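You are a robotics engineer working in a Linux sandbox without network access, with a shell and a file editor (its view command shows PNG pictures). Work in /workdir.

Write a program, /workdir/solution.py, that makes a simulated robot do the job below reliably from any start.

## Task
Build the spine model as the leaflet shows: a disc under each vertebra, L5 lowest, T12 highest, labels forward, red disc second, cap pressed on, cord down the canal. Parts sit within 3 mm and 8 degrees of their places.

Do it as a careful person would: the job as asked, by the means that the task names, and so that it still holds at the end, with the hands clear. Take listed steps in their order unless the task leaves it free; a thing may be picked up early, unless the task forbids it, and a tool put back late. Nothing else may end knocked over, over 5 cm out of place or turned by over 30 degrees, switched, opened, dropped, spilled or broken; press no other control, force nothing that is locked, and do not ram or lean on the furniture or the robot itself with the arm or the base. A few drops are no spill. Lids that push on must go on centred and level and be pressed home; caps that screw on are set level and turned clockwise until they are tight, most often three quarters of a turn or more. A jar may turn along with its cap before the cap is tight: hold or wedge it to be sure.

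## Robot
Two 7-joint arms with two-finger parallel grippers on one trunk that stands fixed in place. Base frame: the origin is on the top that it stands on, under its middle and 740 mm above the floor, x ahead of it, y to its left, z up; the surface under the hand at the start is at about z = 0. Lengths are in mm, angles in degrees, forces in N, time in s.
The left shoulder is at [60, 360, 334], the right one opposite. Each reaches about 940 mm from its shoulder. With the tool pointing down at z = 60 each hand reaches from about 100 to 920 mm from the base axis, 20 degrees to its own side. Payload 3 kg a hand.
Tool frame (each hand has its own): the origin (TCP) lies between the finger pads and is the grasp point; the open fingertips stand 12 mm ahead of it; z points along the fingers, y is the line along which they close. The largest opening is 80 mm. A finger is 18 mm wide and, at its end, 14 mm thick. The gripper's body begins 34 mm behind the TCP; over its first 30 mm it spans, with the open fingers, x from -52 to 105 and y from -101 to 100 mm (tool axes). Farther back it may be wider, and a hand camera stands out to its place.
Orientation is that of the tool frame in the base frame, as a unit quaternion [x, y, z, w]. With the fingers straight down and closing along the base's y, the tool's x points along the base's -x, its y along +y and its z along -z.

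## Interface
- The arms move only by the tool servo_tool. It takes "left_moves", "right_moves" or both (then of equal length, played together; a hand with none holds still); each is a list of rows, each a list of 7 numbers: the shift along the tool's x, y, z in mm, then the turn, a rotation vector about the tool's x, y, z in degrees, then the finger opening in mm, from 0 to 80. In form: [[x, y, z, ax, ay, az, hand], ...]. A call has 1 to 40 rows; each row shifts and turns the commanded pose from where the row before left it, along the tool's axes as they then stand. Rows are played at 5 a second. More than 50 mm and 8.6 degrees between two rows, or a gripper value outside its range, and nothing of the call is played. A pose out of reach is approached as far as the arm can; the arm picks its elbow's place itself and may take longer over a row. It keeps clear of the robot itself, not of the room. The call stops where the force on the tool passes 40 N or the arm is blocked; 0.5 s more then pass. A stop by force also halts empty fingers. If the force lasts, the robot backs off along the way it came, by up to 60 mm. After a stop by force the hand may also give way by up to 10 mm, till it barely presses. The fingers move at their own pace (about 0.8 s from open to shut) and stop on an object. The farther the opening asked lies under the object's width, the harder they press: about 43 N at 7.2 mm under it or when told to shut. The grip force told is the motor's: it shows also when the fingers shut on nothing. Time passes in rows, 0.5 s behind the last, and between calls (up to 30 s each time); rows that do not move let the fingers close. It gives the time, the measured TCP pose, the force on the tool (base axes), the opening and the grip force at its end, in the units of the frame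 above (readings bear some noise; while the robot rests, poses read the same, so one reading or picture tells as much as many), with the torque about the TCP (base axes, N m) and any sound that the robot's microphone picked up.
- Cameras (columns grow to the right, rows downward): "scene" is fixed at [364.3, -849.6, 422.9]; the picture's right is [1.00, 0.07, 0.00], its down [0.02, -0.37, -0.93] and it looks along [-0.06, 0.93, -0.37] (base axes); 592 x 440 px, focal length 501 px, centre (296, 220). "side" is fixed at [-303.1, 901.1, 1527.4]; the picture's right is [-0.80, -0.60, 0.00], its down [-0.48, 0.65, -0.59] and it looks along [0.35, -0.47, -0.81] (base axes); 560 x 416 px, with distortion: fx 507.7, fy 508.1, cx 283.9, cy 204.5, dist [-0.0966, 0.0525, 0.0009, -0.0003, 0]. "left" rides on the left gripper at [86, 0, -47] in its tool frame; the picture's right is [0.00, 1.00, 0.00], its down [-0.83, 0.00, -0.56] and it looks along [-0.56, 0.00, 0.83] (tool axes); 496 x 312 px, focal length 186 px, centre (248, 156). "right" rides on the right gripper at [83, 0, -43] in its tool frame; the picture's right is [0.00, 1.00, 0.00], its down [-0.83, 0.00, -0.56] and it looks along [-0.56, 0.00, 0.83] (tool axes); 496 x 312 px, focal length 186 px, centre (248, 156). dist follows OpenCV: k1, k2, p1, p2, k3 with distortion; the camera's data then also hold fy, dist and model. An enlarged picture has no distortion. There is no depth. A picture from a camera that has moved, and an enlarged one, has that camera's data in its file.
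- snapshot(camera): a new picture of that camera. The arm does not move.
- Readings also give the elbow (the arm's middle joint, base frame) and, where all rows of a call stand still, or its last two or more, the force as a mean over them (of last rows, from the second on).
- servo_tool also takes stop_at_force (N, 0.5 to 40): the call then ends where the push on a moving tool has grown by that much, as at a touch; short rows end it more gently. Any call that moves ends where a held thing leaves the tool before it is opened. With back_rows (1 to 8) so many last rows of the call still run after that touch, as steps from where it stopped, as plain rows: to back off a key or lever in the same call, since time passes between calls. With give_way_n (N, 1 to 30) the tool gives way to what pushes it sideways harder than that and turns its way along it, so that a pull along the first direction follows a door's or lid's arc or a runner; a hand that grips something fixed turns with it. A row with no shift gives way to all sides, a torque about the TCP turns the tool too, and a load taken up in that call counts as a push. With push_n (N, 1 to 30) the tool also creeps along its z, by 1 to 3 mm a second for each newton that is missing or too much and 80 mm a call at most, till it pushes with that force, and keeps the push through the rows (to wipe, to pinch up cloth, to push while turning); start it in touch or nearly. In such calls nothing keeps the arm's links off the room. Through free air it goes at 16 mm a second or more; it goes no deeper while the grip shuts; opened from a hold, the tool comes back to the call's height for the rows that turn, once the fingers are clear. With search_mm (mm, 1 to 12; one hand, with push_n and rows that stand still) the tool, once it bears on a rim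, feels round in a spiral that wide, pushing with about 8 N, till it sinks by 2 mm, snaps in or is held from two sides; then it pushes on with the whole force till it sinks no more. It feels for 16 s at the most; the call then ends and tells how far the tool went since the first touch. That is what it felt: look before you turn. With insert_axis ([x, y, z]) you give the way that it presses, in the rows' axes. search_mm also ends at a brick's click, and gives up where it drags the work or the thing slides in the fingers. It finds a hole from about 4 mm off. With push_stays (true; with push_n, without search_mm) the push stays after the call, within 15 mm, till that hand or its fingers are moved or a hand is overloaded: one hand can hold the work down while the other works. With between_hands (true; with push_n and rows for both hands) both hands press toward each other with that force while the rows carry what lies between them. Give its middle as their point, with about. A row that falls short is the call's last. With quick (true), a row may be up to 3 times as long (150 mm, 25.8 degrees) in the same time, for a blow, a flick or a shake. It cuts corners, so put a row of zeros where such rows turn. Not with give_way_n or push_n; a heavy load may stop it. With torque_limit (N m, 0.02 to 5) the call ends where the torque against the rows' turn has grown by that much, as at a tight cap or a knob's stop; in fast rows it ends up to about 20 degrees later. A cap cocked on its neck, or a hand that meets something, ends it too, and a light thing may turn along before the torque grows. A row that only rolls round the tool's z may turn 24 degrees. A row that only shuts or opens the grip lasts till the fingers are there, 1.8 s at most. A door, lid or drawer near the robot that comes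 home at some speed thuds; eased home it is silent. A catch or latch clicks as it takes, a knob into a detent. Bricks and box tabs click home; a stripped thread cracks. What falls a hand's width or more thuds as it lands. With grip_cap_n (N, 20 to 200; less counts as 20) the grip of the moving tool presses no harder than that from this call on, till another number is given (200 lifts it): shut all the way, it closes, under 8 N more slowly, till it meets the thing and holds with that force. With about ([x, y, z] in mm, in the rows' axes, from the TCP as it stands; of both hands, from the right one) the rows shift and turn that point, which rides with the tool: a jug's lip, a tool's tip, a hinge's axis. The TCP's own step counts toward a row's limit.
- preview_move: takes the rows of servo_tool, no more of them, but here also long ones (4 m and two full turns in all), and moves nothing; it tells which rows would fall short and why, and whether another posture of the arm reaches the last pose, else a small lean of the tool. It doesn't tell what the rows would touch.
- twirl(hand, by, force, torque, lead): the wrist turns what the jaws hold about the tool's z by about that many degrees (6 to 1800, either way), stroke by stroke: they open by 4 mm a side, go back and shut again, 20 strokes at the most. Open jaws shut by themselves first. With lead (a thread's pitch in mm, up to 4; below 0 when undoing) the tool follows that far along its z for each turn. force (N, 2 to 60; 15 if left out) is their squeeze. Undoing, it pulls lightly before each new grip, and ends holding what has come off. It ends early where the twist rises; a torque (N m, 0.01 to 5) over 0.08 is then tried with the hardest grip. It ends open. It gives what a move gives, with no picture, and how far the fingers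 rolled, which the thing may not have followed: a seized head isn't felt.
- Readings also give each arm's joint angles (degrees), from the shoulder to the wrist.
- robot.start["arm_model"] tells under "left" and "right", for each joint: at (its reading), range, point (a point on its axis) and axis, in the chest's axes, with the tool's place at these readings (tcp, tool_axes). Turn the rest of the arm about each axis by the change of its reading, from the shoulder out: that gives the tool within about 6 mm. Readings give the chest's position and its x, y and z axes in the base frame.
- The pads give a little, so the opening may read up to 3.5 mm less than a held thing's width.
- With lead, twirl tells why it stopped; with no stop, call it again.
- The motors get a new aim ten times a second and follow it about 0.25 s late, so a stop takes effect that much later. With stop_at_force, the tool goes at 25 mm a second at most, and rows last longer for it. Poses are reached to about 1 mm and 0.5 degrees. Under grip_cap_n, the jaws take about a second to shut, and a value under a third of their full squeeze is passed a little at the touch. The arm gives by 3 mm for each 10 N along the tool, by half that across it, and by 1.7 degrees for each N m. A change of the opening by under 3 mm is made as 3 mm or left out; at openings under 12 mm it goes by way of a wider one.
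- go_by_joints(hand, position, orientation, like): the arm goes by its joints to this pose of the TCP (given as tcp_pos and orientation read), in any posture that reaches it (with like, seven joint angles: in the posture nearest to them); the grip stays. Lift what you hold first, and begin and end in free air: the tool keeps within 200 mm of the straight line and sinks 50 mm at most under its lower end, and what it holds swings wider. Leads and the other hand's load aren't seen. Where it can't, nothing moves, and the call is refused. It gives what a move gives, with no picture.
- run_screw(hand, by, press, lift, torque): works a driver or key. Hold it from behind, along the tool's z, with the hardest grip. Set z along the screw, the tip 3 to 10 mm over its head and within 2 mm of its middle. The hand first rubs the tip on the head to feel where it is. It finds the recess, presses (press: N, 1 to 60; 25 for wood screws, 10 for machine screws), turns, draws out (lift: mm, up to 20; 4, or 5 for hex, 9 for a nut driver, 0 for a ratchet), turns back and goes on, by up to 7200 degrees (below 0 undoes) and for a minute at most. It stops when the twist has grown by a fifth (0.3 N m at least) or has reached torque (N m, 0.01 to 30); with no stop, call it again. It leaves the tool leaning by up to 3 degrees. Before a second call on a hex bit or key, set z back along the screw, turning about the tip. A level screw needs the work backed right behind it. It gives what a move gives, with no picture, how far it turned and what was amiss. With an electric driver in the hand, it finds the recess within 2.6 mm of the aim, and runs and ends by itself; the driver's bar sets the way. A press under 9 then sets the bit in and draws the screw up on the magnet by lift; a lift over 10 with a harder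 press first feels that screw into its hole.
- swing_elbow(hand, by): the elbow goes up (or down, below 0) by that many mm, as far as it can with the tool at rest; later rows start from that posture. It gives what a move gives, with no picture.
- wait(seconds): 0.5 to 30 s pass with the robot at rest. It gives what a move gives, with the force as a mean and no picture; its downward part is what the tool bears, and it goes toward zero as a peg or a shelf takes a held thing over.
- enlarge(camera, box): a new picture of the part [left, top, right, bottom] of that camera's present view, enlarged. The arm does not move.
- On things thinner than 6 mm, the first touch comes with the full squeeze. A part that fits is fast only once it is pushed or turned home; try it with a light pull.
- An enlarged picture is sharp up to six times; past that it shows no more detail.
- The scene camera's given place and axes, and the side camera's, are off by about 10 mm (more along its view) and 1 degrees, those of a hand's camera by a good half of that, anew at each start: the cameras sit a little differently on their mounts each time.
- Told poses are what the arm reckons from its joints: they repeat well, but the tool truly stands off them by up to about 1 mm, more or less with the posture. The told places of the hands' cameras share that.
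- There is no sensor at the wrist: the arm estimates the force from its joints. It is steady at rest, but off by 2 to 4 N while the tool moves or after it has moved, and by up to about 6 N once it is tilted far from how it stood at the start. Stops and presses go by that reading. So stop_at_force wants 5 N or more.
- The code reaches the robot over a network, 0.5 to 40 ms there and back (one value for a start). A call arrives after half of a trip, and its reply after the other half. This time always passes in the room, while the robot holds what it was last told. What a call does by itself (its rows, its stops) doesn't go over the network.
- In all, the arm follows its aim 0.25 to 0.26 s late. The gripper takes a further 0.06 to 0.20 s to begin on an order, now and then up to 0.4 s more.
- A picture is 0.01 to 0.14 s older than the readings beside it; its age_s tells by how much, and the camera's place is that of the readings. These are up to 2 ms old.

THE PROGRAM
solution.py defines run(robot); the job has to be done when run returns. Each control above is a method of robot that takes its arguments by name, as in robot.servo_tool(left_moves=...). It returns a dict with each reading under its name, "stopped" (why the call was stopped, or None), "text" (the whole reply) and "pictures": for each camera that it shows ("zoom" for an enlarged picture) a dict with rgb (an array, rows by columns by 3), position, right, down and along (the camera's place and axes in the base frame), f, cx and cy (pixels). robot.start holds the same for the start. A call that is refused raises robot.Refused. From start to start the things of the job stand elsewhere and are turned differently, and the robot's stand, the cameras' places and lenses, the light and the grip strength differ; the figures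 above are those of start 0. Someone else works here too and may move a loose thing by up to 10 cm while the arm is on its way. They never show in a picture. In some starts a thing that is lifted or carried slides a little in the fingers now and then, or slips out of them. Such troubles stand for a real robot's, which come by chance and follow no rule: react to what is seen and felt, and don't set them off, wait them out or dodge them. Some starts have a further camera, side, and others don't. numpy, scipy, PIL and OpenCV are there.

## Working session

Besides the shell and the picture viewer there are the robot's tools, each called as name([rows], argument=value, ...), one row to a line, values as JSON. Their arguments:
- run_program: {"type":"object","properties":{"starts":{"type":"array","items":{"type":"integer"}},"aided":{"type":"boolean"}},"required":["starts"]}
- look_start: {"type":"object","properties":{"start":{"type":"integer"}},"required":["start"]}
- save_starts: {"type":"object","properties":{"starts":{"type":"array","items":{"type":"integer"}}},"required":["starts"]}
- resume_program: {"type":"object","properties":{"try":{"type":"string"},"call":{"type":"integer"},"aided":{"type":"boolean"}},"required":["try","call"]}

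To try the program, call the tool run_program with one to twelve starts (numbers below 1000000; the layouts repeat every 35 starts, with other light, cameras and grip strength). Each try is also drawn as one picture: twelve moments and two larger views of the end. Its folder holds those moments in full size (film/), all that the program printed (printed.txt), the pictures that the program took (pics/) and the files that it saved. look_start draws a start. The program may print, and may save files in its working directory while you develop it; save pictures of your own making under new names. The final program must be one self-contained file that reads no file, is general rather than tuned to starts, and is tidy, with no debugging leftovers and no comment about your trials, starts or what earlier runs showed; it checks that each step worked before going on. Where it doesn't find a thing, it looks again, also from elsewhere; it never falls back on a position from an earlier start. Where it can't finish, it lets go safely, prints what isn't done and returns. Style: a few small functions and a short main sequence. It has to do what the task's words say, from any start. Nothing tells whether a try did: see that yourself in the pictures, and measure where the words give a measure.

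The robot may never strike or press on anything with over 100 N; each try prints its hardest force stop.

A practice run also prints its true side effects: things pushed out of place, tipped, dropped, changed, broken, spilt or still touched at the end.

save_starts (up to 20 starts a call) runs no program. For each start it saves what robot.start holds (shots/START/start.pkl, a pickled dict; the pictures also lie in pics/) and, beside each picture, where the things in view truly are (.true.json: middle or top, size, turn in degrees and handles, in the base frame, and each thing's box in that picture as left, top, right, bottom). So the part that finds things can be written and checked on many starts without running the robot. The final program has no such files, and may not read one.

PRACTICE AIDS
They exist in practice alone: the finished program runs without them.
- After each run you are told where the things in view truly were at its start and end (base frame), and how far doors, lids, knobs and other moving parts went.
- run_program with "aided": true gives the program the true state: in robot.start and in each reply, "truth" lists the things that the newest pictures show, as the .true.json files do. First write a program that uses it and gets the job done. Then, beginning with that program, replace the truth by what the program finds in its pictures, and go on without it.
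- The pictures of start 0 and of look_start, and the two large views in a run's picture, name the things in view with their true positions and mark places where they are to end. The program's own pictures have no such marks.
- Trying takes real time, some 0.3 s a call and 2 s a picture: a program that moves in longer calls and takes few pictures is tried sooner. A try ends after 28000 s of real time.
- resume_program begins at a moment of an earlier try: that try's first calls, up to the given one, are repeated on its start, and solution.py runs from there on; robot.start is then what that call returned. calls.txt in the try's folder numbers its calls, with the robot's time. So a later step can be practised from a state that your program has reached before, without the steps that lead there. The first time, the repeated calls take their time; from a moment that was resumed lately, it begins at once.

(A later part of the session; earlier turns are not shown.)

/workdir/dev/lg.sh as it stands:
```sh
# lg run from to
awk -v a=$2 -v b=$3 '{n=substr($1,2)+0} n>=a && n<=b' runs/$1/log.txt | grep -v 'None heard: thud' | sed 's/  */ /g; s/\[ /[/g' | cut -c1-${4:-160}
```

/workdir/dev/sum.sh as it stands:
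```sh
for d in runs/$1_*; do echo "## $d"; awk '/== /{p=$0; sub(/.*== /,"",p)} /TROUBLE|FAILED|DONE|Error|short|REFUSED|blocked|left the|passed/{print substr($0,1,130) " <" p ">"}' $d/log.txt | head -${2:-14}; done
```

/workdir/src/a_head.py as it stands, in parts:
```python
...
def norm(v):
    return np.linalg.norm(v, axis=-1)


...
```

run_program(starts=[102,76,70,71,72,73,74,75], aided=true)

```text
start 102: the program ran to its end; ended at 806 s after 711 calls; force stops 0; side effects: none; picture: runs/033_start102/film.png
truly, at the start (base frame, mm): sacrum stand middle [290.0, 53.0, 161.0], turned 111.0 degrees; spinal disc middle [186.0, -394.0, 5.0], turned -166.0 degrees; purple-tipped vertebra middle [355.0, 352.0, 20.0], turned -82.0 degrees; bulging disc middle [301.0, -206.0, 9.0], turned -96.0 degrees; blue-tipped vertebra middle [241.0, 441.0, 20.0], turned -91.0 degrees; spinal disc middle [233.0, -140.0, 9.0], turned -86.0 degrees; green-tipped vertebra middle [361.0, 250.0, 20.0], turned -87.0 degrees; spinal disc middle [301.0, -272.0, 9.0], turned -81.0 degrees; yellow-tipped vertebra middle [248.0, 346.0, 20.0], turned -82.0 degrees; spinal disc middle [233.0, -206.0, 9.0], turned -96.0 degrees; orange-tipped vertebra middle [358.0, 478.0, 20.0], turned -106.0 degrees; spinal disc middle [301.0, -140.0, 9.0], turned -86.0 degrees; red-tipped vertebra middle [228.0, 236.0, 20.0], turned 70.0 degrees; spinal cord rod middle [381.0, -228.0, 18.0], turned 180.0 degrees; end cap middle [224.0, -329.0, 16.0], turned 145.0 degrees; health booklet middle [684.0, 274.0, 388.0], turned -90.0 degrees
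truly, at the end (base frame, mm): sacrum stand middle [291.0, 52.0, 161.0], turned 111.0 degrees; spinal disc middle [300.0, 56.0, 274.0], turned 112.0 degrees; purple-tipped vertebra middle [276.0, 47.0, 125.0], turned 110.0 degrees; bulging disc middle [300.0, 56.0, 139.0], turned -69.0 degrees; blue-tipped vertebra middle [276.0, 47.0, 159.0], turned 111.0 degrees; spinal disc middle [300.0, 56.0, 240.0], turned -70.0 degrees; green-tipped vertebra middle [276.0, 45.0, 193.0], turned 115.0 degrees; spinal disc middle [300.0, 56.0, 105.0], turned -70.0 degrees; yellow-tipped vertebra middle [276.0, 45.0, 227.0], turned 115.0 degrees; spinal disc middle [300.0, 56.0, 173.0], turned -68.0 degrees; orange-tipped vertebra middle [275.0, 46.0, 261.0], turned 112.0 degrees; spinal disc middle [300.0, 56.0, 207.0], turned -71.0 degrees; red-tipped vertebra middle [275.0, 46.0, 294.0], turned 112.0 degrees; spinal cord rod middle [275.0, 44.0, 224.0], turned -152.0 degrees; end cap middle [300.0, 56.0, 317.0], turned 166.0 degrees; health booklet middle [684.0, 274.0, 388.0], turned -90.0 degrees
The spine model is built.

start 76: the program ran to its end; ended at 834 s after 732 calls; force stops 0; side effects: none; picture: runs/033_start76/film.png
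truly, at the start (base frame, mm): sacrum stand middle [205.0, -158.0, 161.0], turned 159.0 degrees; spinal disc middle [106.0, -503.0, 5.0], turned 46.0 degrees; purple-tipped vertebra middle [357.0, 159.0, 20.0], turned -83.0 degrees; bulging disc middle [313.0, -411.0, 9.0], turned -94.0 degrees; blue-tipped vertebra middle [247.0, 252.0, 20.0], turned -92.0 degrees; spinal disc middle [243.0, -348.0, 9.0], turned -84.0 degrees; green-tipped vertebra middle [361.0, 57.0, 20.0], turned -88.0 degrees; spinal disc middle [316.0, -477.0, 9.0], turned -79.0 degrees; yellow-tipped vertebra middle [250.0, 156.0, 20.0], turned -83.0 degrees; spinal disc middle [245.0, -414.0, 9.0], turned -94.0 degrees; orange-tipped vertebra middle [383.0, 316.0, 21.0], turned 5.0 degrees; spinal disc middle [310.0, -345.0, 9.0], turned -84.0 degrees; red-tipped vertebra middle [258.0, 38.0, 20.0], turned 28.0 degrees; spinal cord rod middle [394.0, -429.0, 18.0], turned -178.0 degrees; end cap middle [282.0, -536.0, 16.0], turned -88.0 degrees; health booklet middle [684.0, -101.0, 388.0], turned -90.0 degrees
truly, at the end (base frame, mm): sacrum stand middle [205.0, -157.0, 161.0], turned 159.0 degrees; spinal disc middle [209.0, -148.0, 274.0], turned -20.0 degrees; purple-tipped vertebra middle [200.0, -172.0, 125.0], turned 159.0 degrees; bulging disc middle [209.0, -148.0, 139.0], turned -21.0 degrees; blue-tipped vertebra middle [198.0, -172.0, 159.0], turned 156.0 degrees; spinal disc middle [209.0, -148.0, 240.0], turned -21.0 degrees; green-tipped vertebra middle [200.0, -173.0, 193.0], turned 160.0 degrees; spinal disc middle [209.0, -148.0, 105.0], turned -21.0 degrees; yellow-tipped vertebra middle [201.0, -173.0, 227.0], turned 161.0 degrees; spinal disc middle [209.0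, -148.0, 173.0], turned -22.0 degrees; orange-tipped vertebra middle [199.0, -173.0, 261.0], turned 159.0 degrees; spinal disc middle [209.0, -148.0, 207.0], turned -21.0 degrees; red-tipped vertebra middle [199.0, -173.0, 294.0], turned 158.0 degrees; spinal cord rod middle [199.0, -175.0, 224.0], turned -82.0 degrees; end cap middle [209.0, -148.0, 317.0], turned -108.0 degrees; health booklet middle [684.0, 74.0, 388.0], turned -90.0 degrees
The spine model is built.

start 70: the program ran to its end; ended at 858 s after 759 calls; force stops 0; side effects: none; picture: runs/033_start70/film.png
truly, at the start (base frame, mm): sacrum stand middle [296.0, 68.0, 161.0], turned 27.0 degrees; spinal disc middle [233.0, -272.0, 9.0], turned -81.0 degrees; purple-tipped vertebra middle [357.0, 361.0, 20.0], turned -85.0 degrees; bulging disc middle [301.0, -206.0, 9.0], turned -96.0 degrees; blue-tipped vertebra middle [251.0, 458.0, 20.0], turned -94.0 degrees; spinal disc middle [233.0, -140.0, 9.0], turned -86.0 degrees; green-tipped vertebra middle [357.0, 259.0, 20.0], turned -90.0 degrees; spinal disc middle [301.0, -272.0, 9.0], turned -81.0 degrees; yellow-tipped vertebra middle [250.0, 362.0, 20.0], turned -85.0 degrees; spinal disc middle [233.0, -206.0, 9.0], turned -96.0 degrees; orange-tipped vertebra middle [359.0, 457.0, 20.0], turned -94.0 degrees; spinal disc middle [301.0, -140.0, 9.0], turned -86.0 degrees; red-tipped vertebra middle [250.0, 260.0, 20.0], turned -90.0 degrees; spinal cord rod middle [381.0, -228.0, 18.0], turned 180.0 degrees; end cap middle [231.0, -391.0, 12.0], turned -87.0 degrees; health booklet middle [684.0, -76.0, 388.0], turned -90.0 degrees
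truly, at the end (base frame, mm): sacrum stand middle [295.0, 66.0, 161.0], turned 27.0 degrees; spinal disc middle [300.0, 57.0, 173.0], turned -153.0 degrees; purple-tipped vertebra middle [288.0, 80.0, 125.0], turned 27.0 degrees; bulging disc middle [300.0, 57.0, 139.0], turned -153.0 degrees; blue-tipped vertebra middle [288.0, 80.0, 159.0], turned 27.0 degrees; spinal disc middle [299.0, 58.0, 274.0], turned -153.0 degrees; green-tipped vertebra middle [287.0, 80.0, 193.0], turned 27.0 degrees; spinal disc middle [299.0, 57.0, 105.0], turned -153.0 degrees; yellow-tipped vertebra middle [287.0, 80.0, 227.0], turned 29.0 degrees; spinal disc middle [299.0, 57.0, 207.0], turned -153.0 degrees; orange-tipped vertebra middle [287.0, 82.0, 261.0], turned 27.0 degrees; spinal disc middle [299.0, 58.0, 240.0], turned -153.0 degrees; red-tipped vertebra middle [288.0, 82.0, 294.0], turned 27.0 degrees; spinal cord rod middle [288.0, 81.0, 224.0], turned -71.0 degrees; end cap middle [300.0, 58.0, 317.0], turned -106.0 degrees; health booklet middle [684.0, 274.0, 388.0], turned -90.0 degrees
The spine model is built.

start 71: the program ran to its end; ended at 861 s after 799 calls; force stops 0; side effects: none; picture: runs/033_start71/film.png
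truly, at the start (base frame, mm): sacrum stand middle [177.0, 65.0, 161.0], turned 68.0 degrees; spinal disc middle [240.0, -257.0, 9.0], turned -87.0 degrees; purple-tipped vertebra middle [355.0, 340.0, 20.0], turned -84.0 degrees; bulging disc middle [315.0, -199.0, 9.0], turned -102.0 degrees; blue-tipped vertebra middle [235.0, 452.0, 20.0], turned 70.0 degrees; spinal disc middle [255.0, -126.0, 9.0], turned -92.0 degrees; green-tipped vertebra middle [358.0, 238.0, 20.0], turned -89.0 degrees; spinal disc middle [308.0, -265.0, 9.0], turned -87.0 degrees; yellow-tipped vertebra middle [248.0, 337.0, 20.0], turned -84.0 degrees; spinal disc middle [248.0, -192.0, 9.0], turned -102.0 degrees; orange-tipped vertebra middle [354.0, 436.0, 20.0], turned -93.0 degrees; spinal disc middle [322.0, -133.0, 9.0], turned -92.0 degrees; red-tipped vertebra middle [236.0, 235.0, 20.0], turned 102.0 degrees; spinal cord rod middle [392.0, -230.0, 18.0], turned 174.0 degrees; end cap middle [205.0, -325.0, 16.0], turned -137.0 degrees; health booklet middle [684.0, 274.0, 388.0], turned -90.0 degrees
truly, at the end (base frame, mm): sacrum stand middle [177.0, 65.0, 161.0], turned 69.0 degrees; spinal disc middle [186.0, 61.0, 207.0], turned -111.0 degrees; purple-tipped vertebra middle [163.0, 72.0, 125.0], turned 66.0 degrees; bulging disc middle [186.0, 62.0, 139.0], turned -112.0 degrees; blue-tipped vertebra middle [163.0, 71.0, 159.0], turned 68.0 degrees; spinal disc middle [187.0, 61.0, 274.0], turned -112.0 degrees; green-tipped vertebra middle [162.0, 71.0, 193.0], turned 68.0 degrees; spinal disc middle [187.0, 62.0, 105.0], turned -113.0 degrees; yellow-tipped vertebra middle [162.0, 72.0, 227.0], turned 67.0 degrees; spinal disc middle [187.0, 62.0, 173.0], turned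 -112.0 degrees; orange-tipped vertebra middle [162.0, 71.0, 261.0], turned 68.0 degrees; spinal disc middle [186.0, 61.0, 240.0], turned -111.0 degrees; red-tipped vertebra middle [162.0, 71.0, 294.0], turned 68.0 degrees; spinal cord rod middle [161.0, 73.0, 224.0], turned -120.0 degrees; end cap middle [187.0, 61.0, 317.0], turned -159.0 degrees; health booklet middle [684.0, 274.0, 388.0], turned -90.0 degrees
The spine model is built.

start 72: the program ran to its end; ended at 747 s after 674 calls; force stops 0; side effects: none; picture: runs/033_start72/film.png
truly, at the start (base frame, mm): sacrum stand middle [204.0, 35.0, 161.0], turned -80.0 degrees; spinal disc middle [214.0, -297.0, 9.0], turned -4.0 degrees; purple-tipped vertebra middle [359.0, 344.0, 20.0], turned -85.0 degrees; bulging disc middle [301.0, -206.0, 9.0], turned -96.0 degrees; blue-tipped vertebra middle [252.0, 441.0, 20.0], turned -94.0 degrees; spinal disc middle [233.0, -140.0, 9.0], turned -86.0 degrees; green-tipped vertebra middle [358.0, 242.0, 20.0], turned -90.0 degrees; spinal disc middle [301.0, -272.0, 9.0], turned -81.0 degrees; yellow-tipped vertebra middle [251.0, 345.0, 20.0], turned -85.0 degrees; spinal disc middle [233.0, -206.0, 9.0], turned -96.0 degrees; orange-tipped vertebra middle [360.0, 440.0, 20.0], turned -94.0 degrees; spinal disc middle [301.0, -140.0, 9.0], turned -86.0 degrees; red-tipped vertebra middle [251.0, 243.0, 20.0], turned -90.0 degrees; spinal cord rod middle [381.0, -228.0, 18.0], turned 180.0 degrees; end cap middle [265.0, -330.0, 16.0], turned -90.0 degrees; health booklet middle [684.0, -76.0, 388.0], turned -90.0 degrees
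truly, at the end (base frame, mm): sacrum stand middle [203.0, 35.0, 161.0], turned -80.0 degrees; spinal disc middle [193.0, 34.0, 207.0], turned -81.0 degrees; purple-tipped vertebra middle [218.0, 39.0, 125.0], turned -77.0 degrees; bulging disc middle [193.0, 33.0, 139.0], turned -81.0 degrees; blue-tipped vertebra middle [219.0, 37.0, 159.0], turned -80.0 degrees; spinal disc middle [193.0, 33.0, 274.0], turned -79.0 degrees; green-tipped vertebra middle [219.0, 40.0, 193.0], turned -76.0 degrees; spinal disc middle [193.0, 33.0, 105.0], turned -79.0 degrees; yellow-tipped vertebra middle [219.0, 40.0, 227.0], turned -76.0 degrees; spinal disc middle [193.0, 33.0, 173.0], turned -79.0 degrees; orange-tipped vertebra middle [220.0, 37.0, 261.0], turned -81.0 degrees; spinal disc middle [193.0, 33.0, 240.0], turned -81.0 degrees; red-tipped vertebra middle [220.0, 38.0, 294.0], turned -80.0 degrees; spinal cord rod middle [221.0, 39.0, 224.0], turned -143.0 degrees; end cap middle [193.0, 33.0, 317.0], turned -80.0 degrees; health booklet middle [684.0, 274.0, 388.0], turned -90.0 degrees
The spine model is built.

start 73: the program ran to its end; ended at 727 s after 624 calls; force stops 0; side effects: none; picture: runs/033_start73/film.png
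truly, at the start (base frame, mm): sacrum stand middle [237.0, 35.0, 161.0], turned -115.0 degrees; spinal disc middle [236.0, -265.0, 9.0], turned -84.0 degrees; purple-tipped vertebra middle [357.0, 373.0, 20.0], turned -84.0 degrees; bulging disc middle [307.0, -203.0, 9.0], turned -99.0 degrees; blue-tipped vertebra middle [247.0, 467.0, 20.0], turned -93.0 degrees; spinal disc middle [243.0, -134.0, 9.0], turned -89.0 degrees; green-tipped vertebra middle [359.0, 270.0, 20.0], turned -89.0 degrees; spinal disc middle [304.0, -269.0, 9.0], turned -84.0 degrees; yellow-tipped vertebra middle [250.0, 371.0, 20.0], turned -84.0 degrees; spinal disc middle [239.0, -200.0, 9.0], turned -99.0 degrees; orange-tipped vertebra middle [356.0, 469.0, 20.0], turned -93.0 degrees; spinal disc middle [311.0, -137.0, 9.0], turned -89.0 degrees; red-tipped vertebra middle [252.0, 268.0, 20.0], turned -89.0 degrees; spinal cord rod middle [386.0, -230.0, 18.0], turned 177.0 degrees; end cap middle [213.0, -333.0, 16.0], turned 23.0 degrees; health booklet middle [684.0, 274.0, 388.0], turned -90.0 degrees
truly, at the end (base frame, mm): sacrum stand middle [237.0, 35.0, 161.0], turned -115.0 degrees; spinal disc middle [228.0, 40.0, 173.0], turned -115.0 degrees; purple-tipped vertebra middle [251.0, 29.0, 125.0], turned -114.0 degrees; bulging disc middle [227.0, 39.0, 139.0], turned -113.0 degrees; blue-tipped vertebra middle [251.0, 28.0, 159.0], turned -117.0 degrees; spinal disc middle [228.0, 40.0, 274.0], turned -115.0 degrees; green-tipped vertebra middle [251.0, 28.0, 193.0], turned -116.0 degrees; spinal disc middle [228.0, 40.0, 105.0], turned -114.0 degrees; yellow-tipped vertebra middle [252.0, 30.0, 227.0], turned -112.0 degrees; spinal disc middle [228.0, 39.0,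 207.0], turned -112.0 degrees; orange-tipped vertebra middle [251.0, 27.0, 261.0], turned -117.0 degrees; spinal disc middle [228.0, 39.0, 240.0], turned -116.0 degrees; red-tipped vertebra middle [252.0, 28.0, 294.0], turned -114.0 degrees; spinal cord rod middle [253.0, 29.0, 224.0], turned 172.0 degrees; end cap middle [228.0, 39.0, 317.0], turned 43.0 degrees; health booklet middle [684.0, 274.0, 388.0], turned -90.0 degrees
The spine model is built.

start 74: the program ran to its end; ended at 899 s after 770 calls; force stops 0; side effects: none; picture: runs/033_start74/film.png
truly, at the start (base frame, mm): sacrum stand middle [254.0, 17.0, 161.0], turned 94.0 degrees; spinal disc middle [233.0, -272.0, 9.0], turned -81.0 degrees; purple-tipped vertebra middle [355.0, 333.0, 20.0], turned -85.0 degrees; bulging disc middle [301.0, -206.0, 9.0], turned -96.0 degrees; blue-tipped vertebra middle [248.0, 429.0, 20.0], turned -94.0 degrees; spinal disc middle [233.0, -140.0, 9.0], turned -86.0 degrees; green-tipped vertebra middle [355.0, 230.0, 20.0], turned -90.0 degrees; spinal disc middle [301.0, -272.0, 9.0], turned -81.0 degrees; yellow-tipped vertebra middle [248.0, 333.0, 20.0], turned -85.0 degrees; spinal disc middle [233.0, -206.0, 9.0], turned -96.0 degrees; orange-tipped vertebra middle [357.0, 428.0, 20.0], turned -94.0 degrees; spinal disc middle [301.0, -140.0, 9.0], turned -86.0 degrees; red-tipped vertebra middle [248.0, 231.0, 20.0], turned -90.0 degrees; spinal cord rod middle [381.0, -228.0, 18.0], turned 180.0 degrees; end cap middle [211.0, -393.0, 12.0], turned 134.0 degrees; health booklet middle [684.0, 274.0, 388.0], turned -90.0 degrees
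truly, at the end (base frame, mm): sacrum stand middle [254.0, 17.0, 161.0], turned 94.0 degrees; spinal disc middle [264.0, 18.0, 105.0], turned -90.0 degrees; purple-tipped vertebra middle [239.0, 16.0, 125.0], turned 94.0 degrees; bulging disc middle [265.0, 18.0, 139.0], turned -86.0 degrees; blue-tipped vertebra middle [239.0, 17.0, 159.0], turned 94.0 degrees; spinal disc middle [264.0, 18.0, 240.0], turned -87.0 degrees; green-tipped vertebra middle [238.0, 15.0, 193.0], turned 98.0 degrees; spinal disc middle [264.0, 18.0, 173.0], turned -85.0 degrees; yellow-tipped vertebra middle [238.0, 17.0, 227.0], turned 94.0 degrees; spinal disc middle [264.0, 18.0, 207.0], turned -86.0 degrees; orange-tipped vertebra middle [238.0, 16.0, 261.0], turned 94.0 degrees; spinal disc middle [265.0, 18.0, 274.0], turned -85.0 degrees; red-tipped vertebra middle [238.0, 14.0, 294.0], turned 98.0 degrees; spinal cord rod middle [236.0, 16.0, 224.0], turned -9.0 degrees; end cap middle [264.0, 18.0, 317.0], turned 136.0 degrees; health booklet middle [684.0, 274.0, 388.0], turned -90.0 degrees
The spine model is built.

start 75: the program ran to its end; ended at 965 s after 823 calls; force stops 0; side effects: none; picture: runs/033_start75/film.png
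truly, at the start (base frame, mm): sacrum stand middle [202.0, 75.0, 161.0], turned 29.0 degrees; spinal disc middle [239.0, -298.0, 9.0], turned -86.0 degrees; purple-tipped vertebra middle [363.0, 352.0, 20.0], turned -85.0 degrees; bulging disc middle [303.0, -195.0, 9.0], turned -95.0 degrees; blue-tipped vertebra middle [254.0, 512.0, 21.0], turned -4.0 degrees; spinal disc middle [234.0, -130.0, 9.0], turned -85.0 degrees; green-tipped vertebra middle [363.0, 250.0, 20.0], turned -90.0 degrees; spinal disc middle [304.0, -261.0, 9.0], turned -80.0 degrees; yellow-tipped vertebra middle [255.0, 352.0, 20.0], turned -85.0 degrees; spinal disc middle [235.0, -195.0, 9.0], turned -95.0 degrees; orange-tipped vertebra middle [364.0, 448.0, 20.0], turned -94.0 degrees; spinal disc middle [302.0, -129.0, 9.0], turned -85.0 degrees; red-tipped vertebra middle [256.0, 250.0, 20.0], turned -90.0 degrees; spinal cord rod middle [384.0, -215.0, 18.0], turned -179.0 degrees; end cap middle [269.0, -393.0, 12.0], turned 161.0 degrees; health booklet middle [684.0, 274.0, 388.0], turned -90.0 degrees
truly, at the end (base frame, mm): sacrum stand middle [203.0, 74.0, 161.0], turned 30.0 degrees; spinal disc middle [208.0, 65.0, 173.0], turned -151.0 degrees; purple-tipped vertebra middle [196.0, 88.0, 125.0], turned 29.0 degrees; bulging disc middle [208.0, 65.0, 139.0], turned -151.0 degrees; blue-tipped vertebra middle [196.0, 88.0, 159.0], turned 28.0 degrees; spinal disc middle [208.0, 65.0, 274.0], turned -150.0 degrees; green-tipped vertebra middle [195.0, 88.0, 193.0], turned 30.0 degrees; spinal disc middle [208.0, 66.0, 105.0], turned -151.0 degrees; yellow-tipped vertebra middle [195.0, 89.0, 227.0], turned 30.0 degrees; spinal disc middle [208.0, 66.0, 207.0], turned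 -151.0 degrees; orange-tipped vertebra middle [196.0, 89.0, 261.0], turned 27.0 degrees; spinal disc middle [208.0, 65.0, 240.0], turned -149.0 degrees; red-tipped vertebra middle [195.0, 89.0, 294.0], turned 29.0 degrees; spinal cord rod middle [194.0, 89.0, 224.0], turned -120.0 degrees; end cap middle [208.0, 65.0, 317.0], turned -178.0 degrees; health booklet middle [684.0, 274.0, 388.0], turned -90.0 degrees
The spine model is built.
```

```bash
cd /workdir && sh dev/sum.sh 033
```

```text
## runs/033_start102
[711 806s] DONE <the cord>
## runs/033_start70
[759 858s] DONE <the cord>
## runs/033_start71
[392 445s] TROUBLE L2 is no longer where it was <L2>
[799 861s] DONE <the cord>
## runs/033_start72
[674 747s] DONE <the cord>
## runs/033_start73
[624 727s] DONE <the cord>
## runs/033_start74
[80 72s] TROUBLE a blue disc is no longer where it was <a blue disc>
[480 546s] TROUBLE the right arm finds no clear way <a blue disc>
[770 899s] DONE <the cord>
## runs/033_start75
[751 882s] TROUBLE the cord is no longer where it was <the cord>
[823 965s] DONE <the cord>
## runs/033_start76
[89 86s] TROUBLE the grip on a blue disc is wrong <a blue disc>
[674 762s] REFUSED go_by_joints it found no way there; nothing moved <the cord>
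[732 834s] DONE <the cord>
```

```bash
cd /workdir && grep -h -A2 ' drag ' runs/033*/log.txt | cut -c1-150; sh dev/lg.sh 033_start76 70 125 140 | grep -vE 'way |park'; sh dev/lg.sh 033_start74 455 510 120 | grep -E 'grasp|way|swung|TROU|grip'; grep -hE 'stopped at|landed|set down' runs/033*/log.txt | cut -c1-100; grep -h cpu runs/033*/log.txt | tr '\n' ' '
```

```text
[521 590s] drag [-0.78  0.11 -0.  ] [-0.2 -2.1  0.2] [ 34.64 -20.     0.  ]
[522 592s] dragged [ 32.52 -18.99  -0.1 ] [-4.9 -2.   7.3] TRUE[-26.8  26.8   0.1] yaw-0 tilt0
[528 597s] grasp a blue disc [ 219.28 -412.48   14.  ] -165.95 (10.3, 48.0, 1.0) 1.71 y0 h168 t34
[74 68s] calibrated left 12 [-0.87 0.22 16.6 -0.23 -0.89 0.34] [331.65 156.53 27.56] [2.5 -0.4 -2.2] 0.33
[76 72s] == a blue disc
[81 74s] grasp a blue disc [316.38 -476.89 13.78] 102.94 (12.0, 15.0, 1.0) 0.0 y-1 h-90 t34
[86 79s] pick [315.37 -476.35 14.31] [-0.54 -0.07] 101.57 0.98 TRUE[-0.8 -0.4 -0.3] yaw-1 tilt0
[86 79s] grasp a blue disc [315.37 -476.35 14.08] 101.57 (13.5, 15.0, 1.0) -1.5 y-1 h-90 t34
[88 85s] grip 0.0 46.0 [-0.9 -0.7 -0.76] margin [51.33]
[89 86s] TROUBLE the grip on a blue disc is wrong
[90 90s] AGAIN
[95 96s] stand [208.85 -148.29] 158.81
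[102 102s] grasp a blue disc [256.67 -468.75 14. ] 106.23 (12.0, 45.0, 1.0) 0.0 y0 h180 t34
[107 108s] pick [256.32 -467.71 13.96] [-1.29 1. ] 104.76 0.92 TRUE[-0.1 0.5 0. ] yaw0 tilt0
[107 108s] grasp a blue disc [256.32 -467.71 13.99] 104.76 (13.5, 45.0, 1.0) -1.5 y0 h180 t34
[109 113s] grip 31.7 33.0 [0.26 0.32 -0.37] margin [22.5]
[114 121s] swung right 24.32 24.05 89 [37. -39. -8. 147. 21. 94. 50.]
[119 122s] rod [208.38 -148.08] 159.24 [0.78 -0.26 322.92] -0.02 0.96
[121 124s] load [0.89 -0.69 1.58] [-0.08 -1.11 0.24] 0.92 31.7 TRUE[-1.6 0.1 -2. ] yaw0 tilt0
[125 126s] lined up [0.25 0.06 5.33] [0.16 0.15 0.02]
[467 528s] grasp a blue disc [232.64 -139.44 13.73] 95.73 (11.3, 45.0, 1.0) 0.0 y0 h180 t34
[467 528s] way 29 11.25 73.68 95.98
[476 543s] swung right 8.76 11.25 24 [-55. 29. 82. 167. 127. 4. -19.]
[480 546s] grasp a blue disc [232.9 -139.71 14.06] 93.84 (10.8, 0.0, 1.0) 0.0 y1 h90 t34
[480 546s] way 29 -8.3 22.97 235.97
[480 546s] swung right -inf 1.47 1 [-40. 24. 77. 164. 133. 9. -15.]
[480 546s] TROUBLE the right arm finds no clear way
[481 552s] way 7 30.51 11.36 68.98
[489 562s] swung right 74.8 74.8 134 [-69. -32. 53. 125. 11. 108. -28.]
[501 572s] grasp a blue disc [232.35 -139.23 13.76] 95.29 (7.3, 51.0, 1.0) 4.71 y-0 h-168 t34
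[501 572s] way 7 23.28 75.17 80.67
[510 587s] swung right 23.46 25.33 90 [-57. 47. 82. 165. 105. -13. -12.]
[535 599s] landed [ 0.52  0.18 -4.69] [-0.9  0.  -0.9]
[695 745s] set down [ 340.   -204.08    2.  ] 0.0 64
[167 184s] landed [ 0.13  0.2  -2.99] [ 2.2 -0.9 -1.5]
[556 643s] landed [ 0.08 -0.32 -1.88] [ 2.8  0.4 -1.4]
[643 736s] landed [-0.01 -0.53 -4.95] [-2.9 -0.2 -0.2]
[695 799s] landed [ 0.34  0.34 -3.18] [0.6 0.6 1.2]
[350 379s] landed [ 0.43 -0.51 -4.28] [ 0.4  0.7 -0.2]
[413 467s] set down [370.   110.02   2.  ] -175.73 19
[634 737s] set down [340.   350.02   2.  ] -149.96 36
[726 842s] landed [ 0.48  0.32 -3.82] [-3.4  0.8 -0.2]
[165 175s] landed [-0.14  0.19 -4.57] [-1.7 -0.4  2. ]
[515 591s] set down [ 340.   -437.73    2.  ] 45.82 51
[711 806s] cpu 70.69 [759 858s] cpu 73.03 [799 861s] cpu 79.42 [674 747s] cpu 55.78 [624 727s] cpu 51.6 [770 899s] cpu 78.51 [823 965s] cpu 75.34 [732 834s] cpu 70.8 
```

```bash
cd /workdir && cat > dev/slides.py <<'EOF'
import glob,re,sys,numpy as np
for pat in sys.argv[1:]:
  for d in sorted(glob.glob(f'runs/{pat}')):
    o=[];drop=0
    for l in open(d+'/log.txt'):
        if '==' in l: p=l.split()[-1][:4]
        if 'DROP' in l: drop=1
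        if 'slipped' in l:
            if not drop: o.append(p+'!')
            drop=0
        m=re.search(r'load \[([^\]]*)\] \[([^\]]*)\]',l)
        if m:
            s,r=(np.array(v.split(),float) for v in m.groups())
            if s[2]<-2.5 and p!='cord' or np.linalg.norm(r)>4: o.append(f'{p}({s[2]:.0f},{np.linalg.norm(r):.0f}°)')
    if o: print(d[5:].replace('start',''),*o)
EOF
python3 dev/slides.py '02[01568]*' '03[23]*'
```

```text
020_11 disc! L1(-1,7°)
020_32 L4(-1,5°) L1(-1,6°) L1!
020_8 disc(-4,1°)
020_9 L4!
021_10 L2(-1,9°)
021_13 L5(-3,7°) L1(-1,5°) cap(-3,0°)
021_16 L5! L5(-1,6°) L4(-1,4°)
021_32 disc(-4,2°) L3(-1,6°) L2(-1,8°)
025_25 disc! cord(-7,4°)
025_27 disc(1,5°) L3(0,5°) disc(1,4°)
025_28 disc(-3,1°) T12! T12(-1,6°)
025_67 L5(-3,10°) disc(-3,1°)
026_18 disc! disc(-3,1°)
026_19 L4! disc!
026_20 disc(-4,2°) T12(-2,4°)
026_21 L3(-1,8°) L2!
026_22 L5!
028_35 L5!
028_36 L5(-2,5°) L3(-2,7°)
028_39 L3(0,10°)
032_37 T12! T12(-0,4°)
032_38 disc(-4,1°) L2!
032_41 disc(2,4°) L1! cord!
033_73 L5(-1,4°) disc(1,6°) L1(-1,4°) disc(-3,0°)
033_75 L4(0,4°) disc(-4,2°) disc(-4,1°) L1(-0,7°)
033_76 L5(-1,4°) L3(-2,4°)
```

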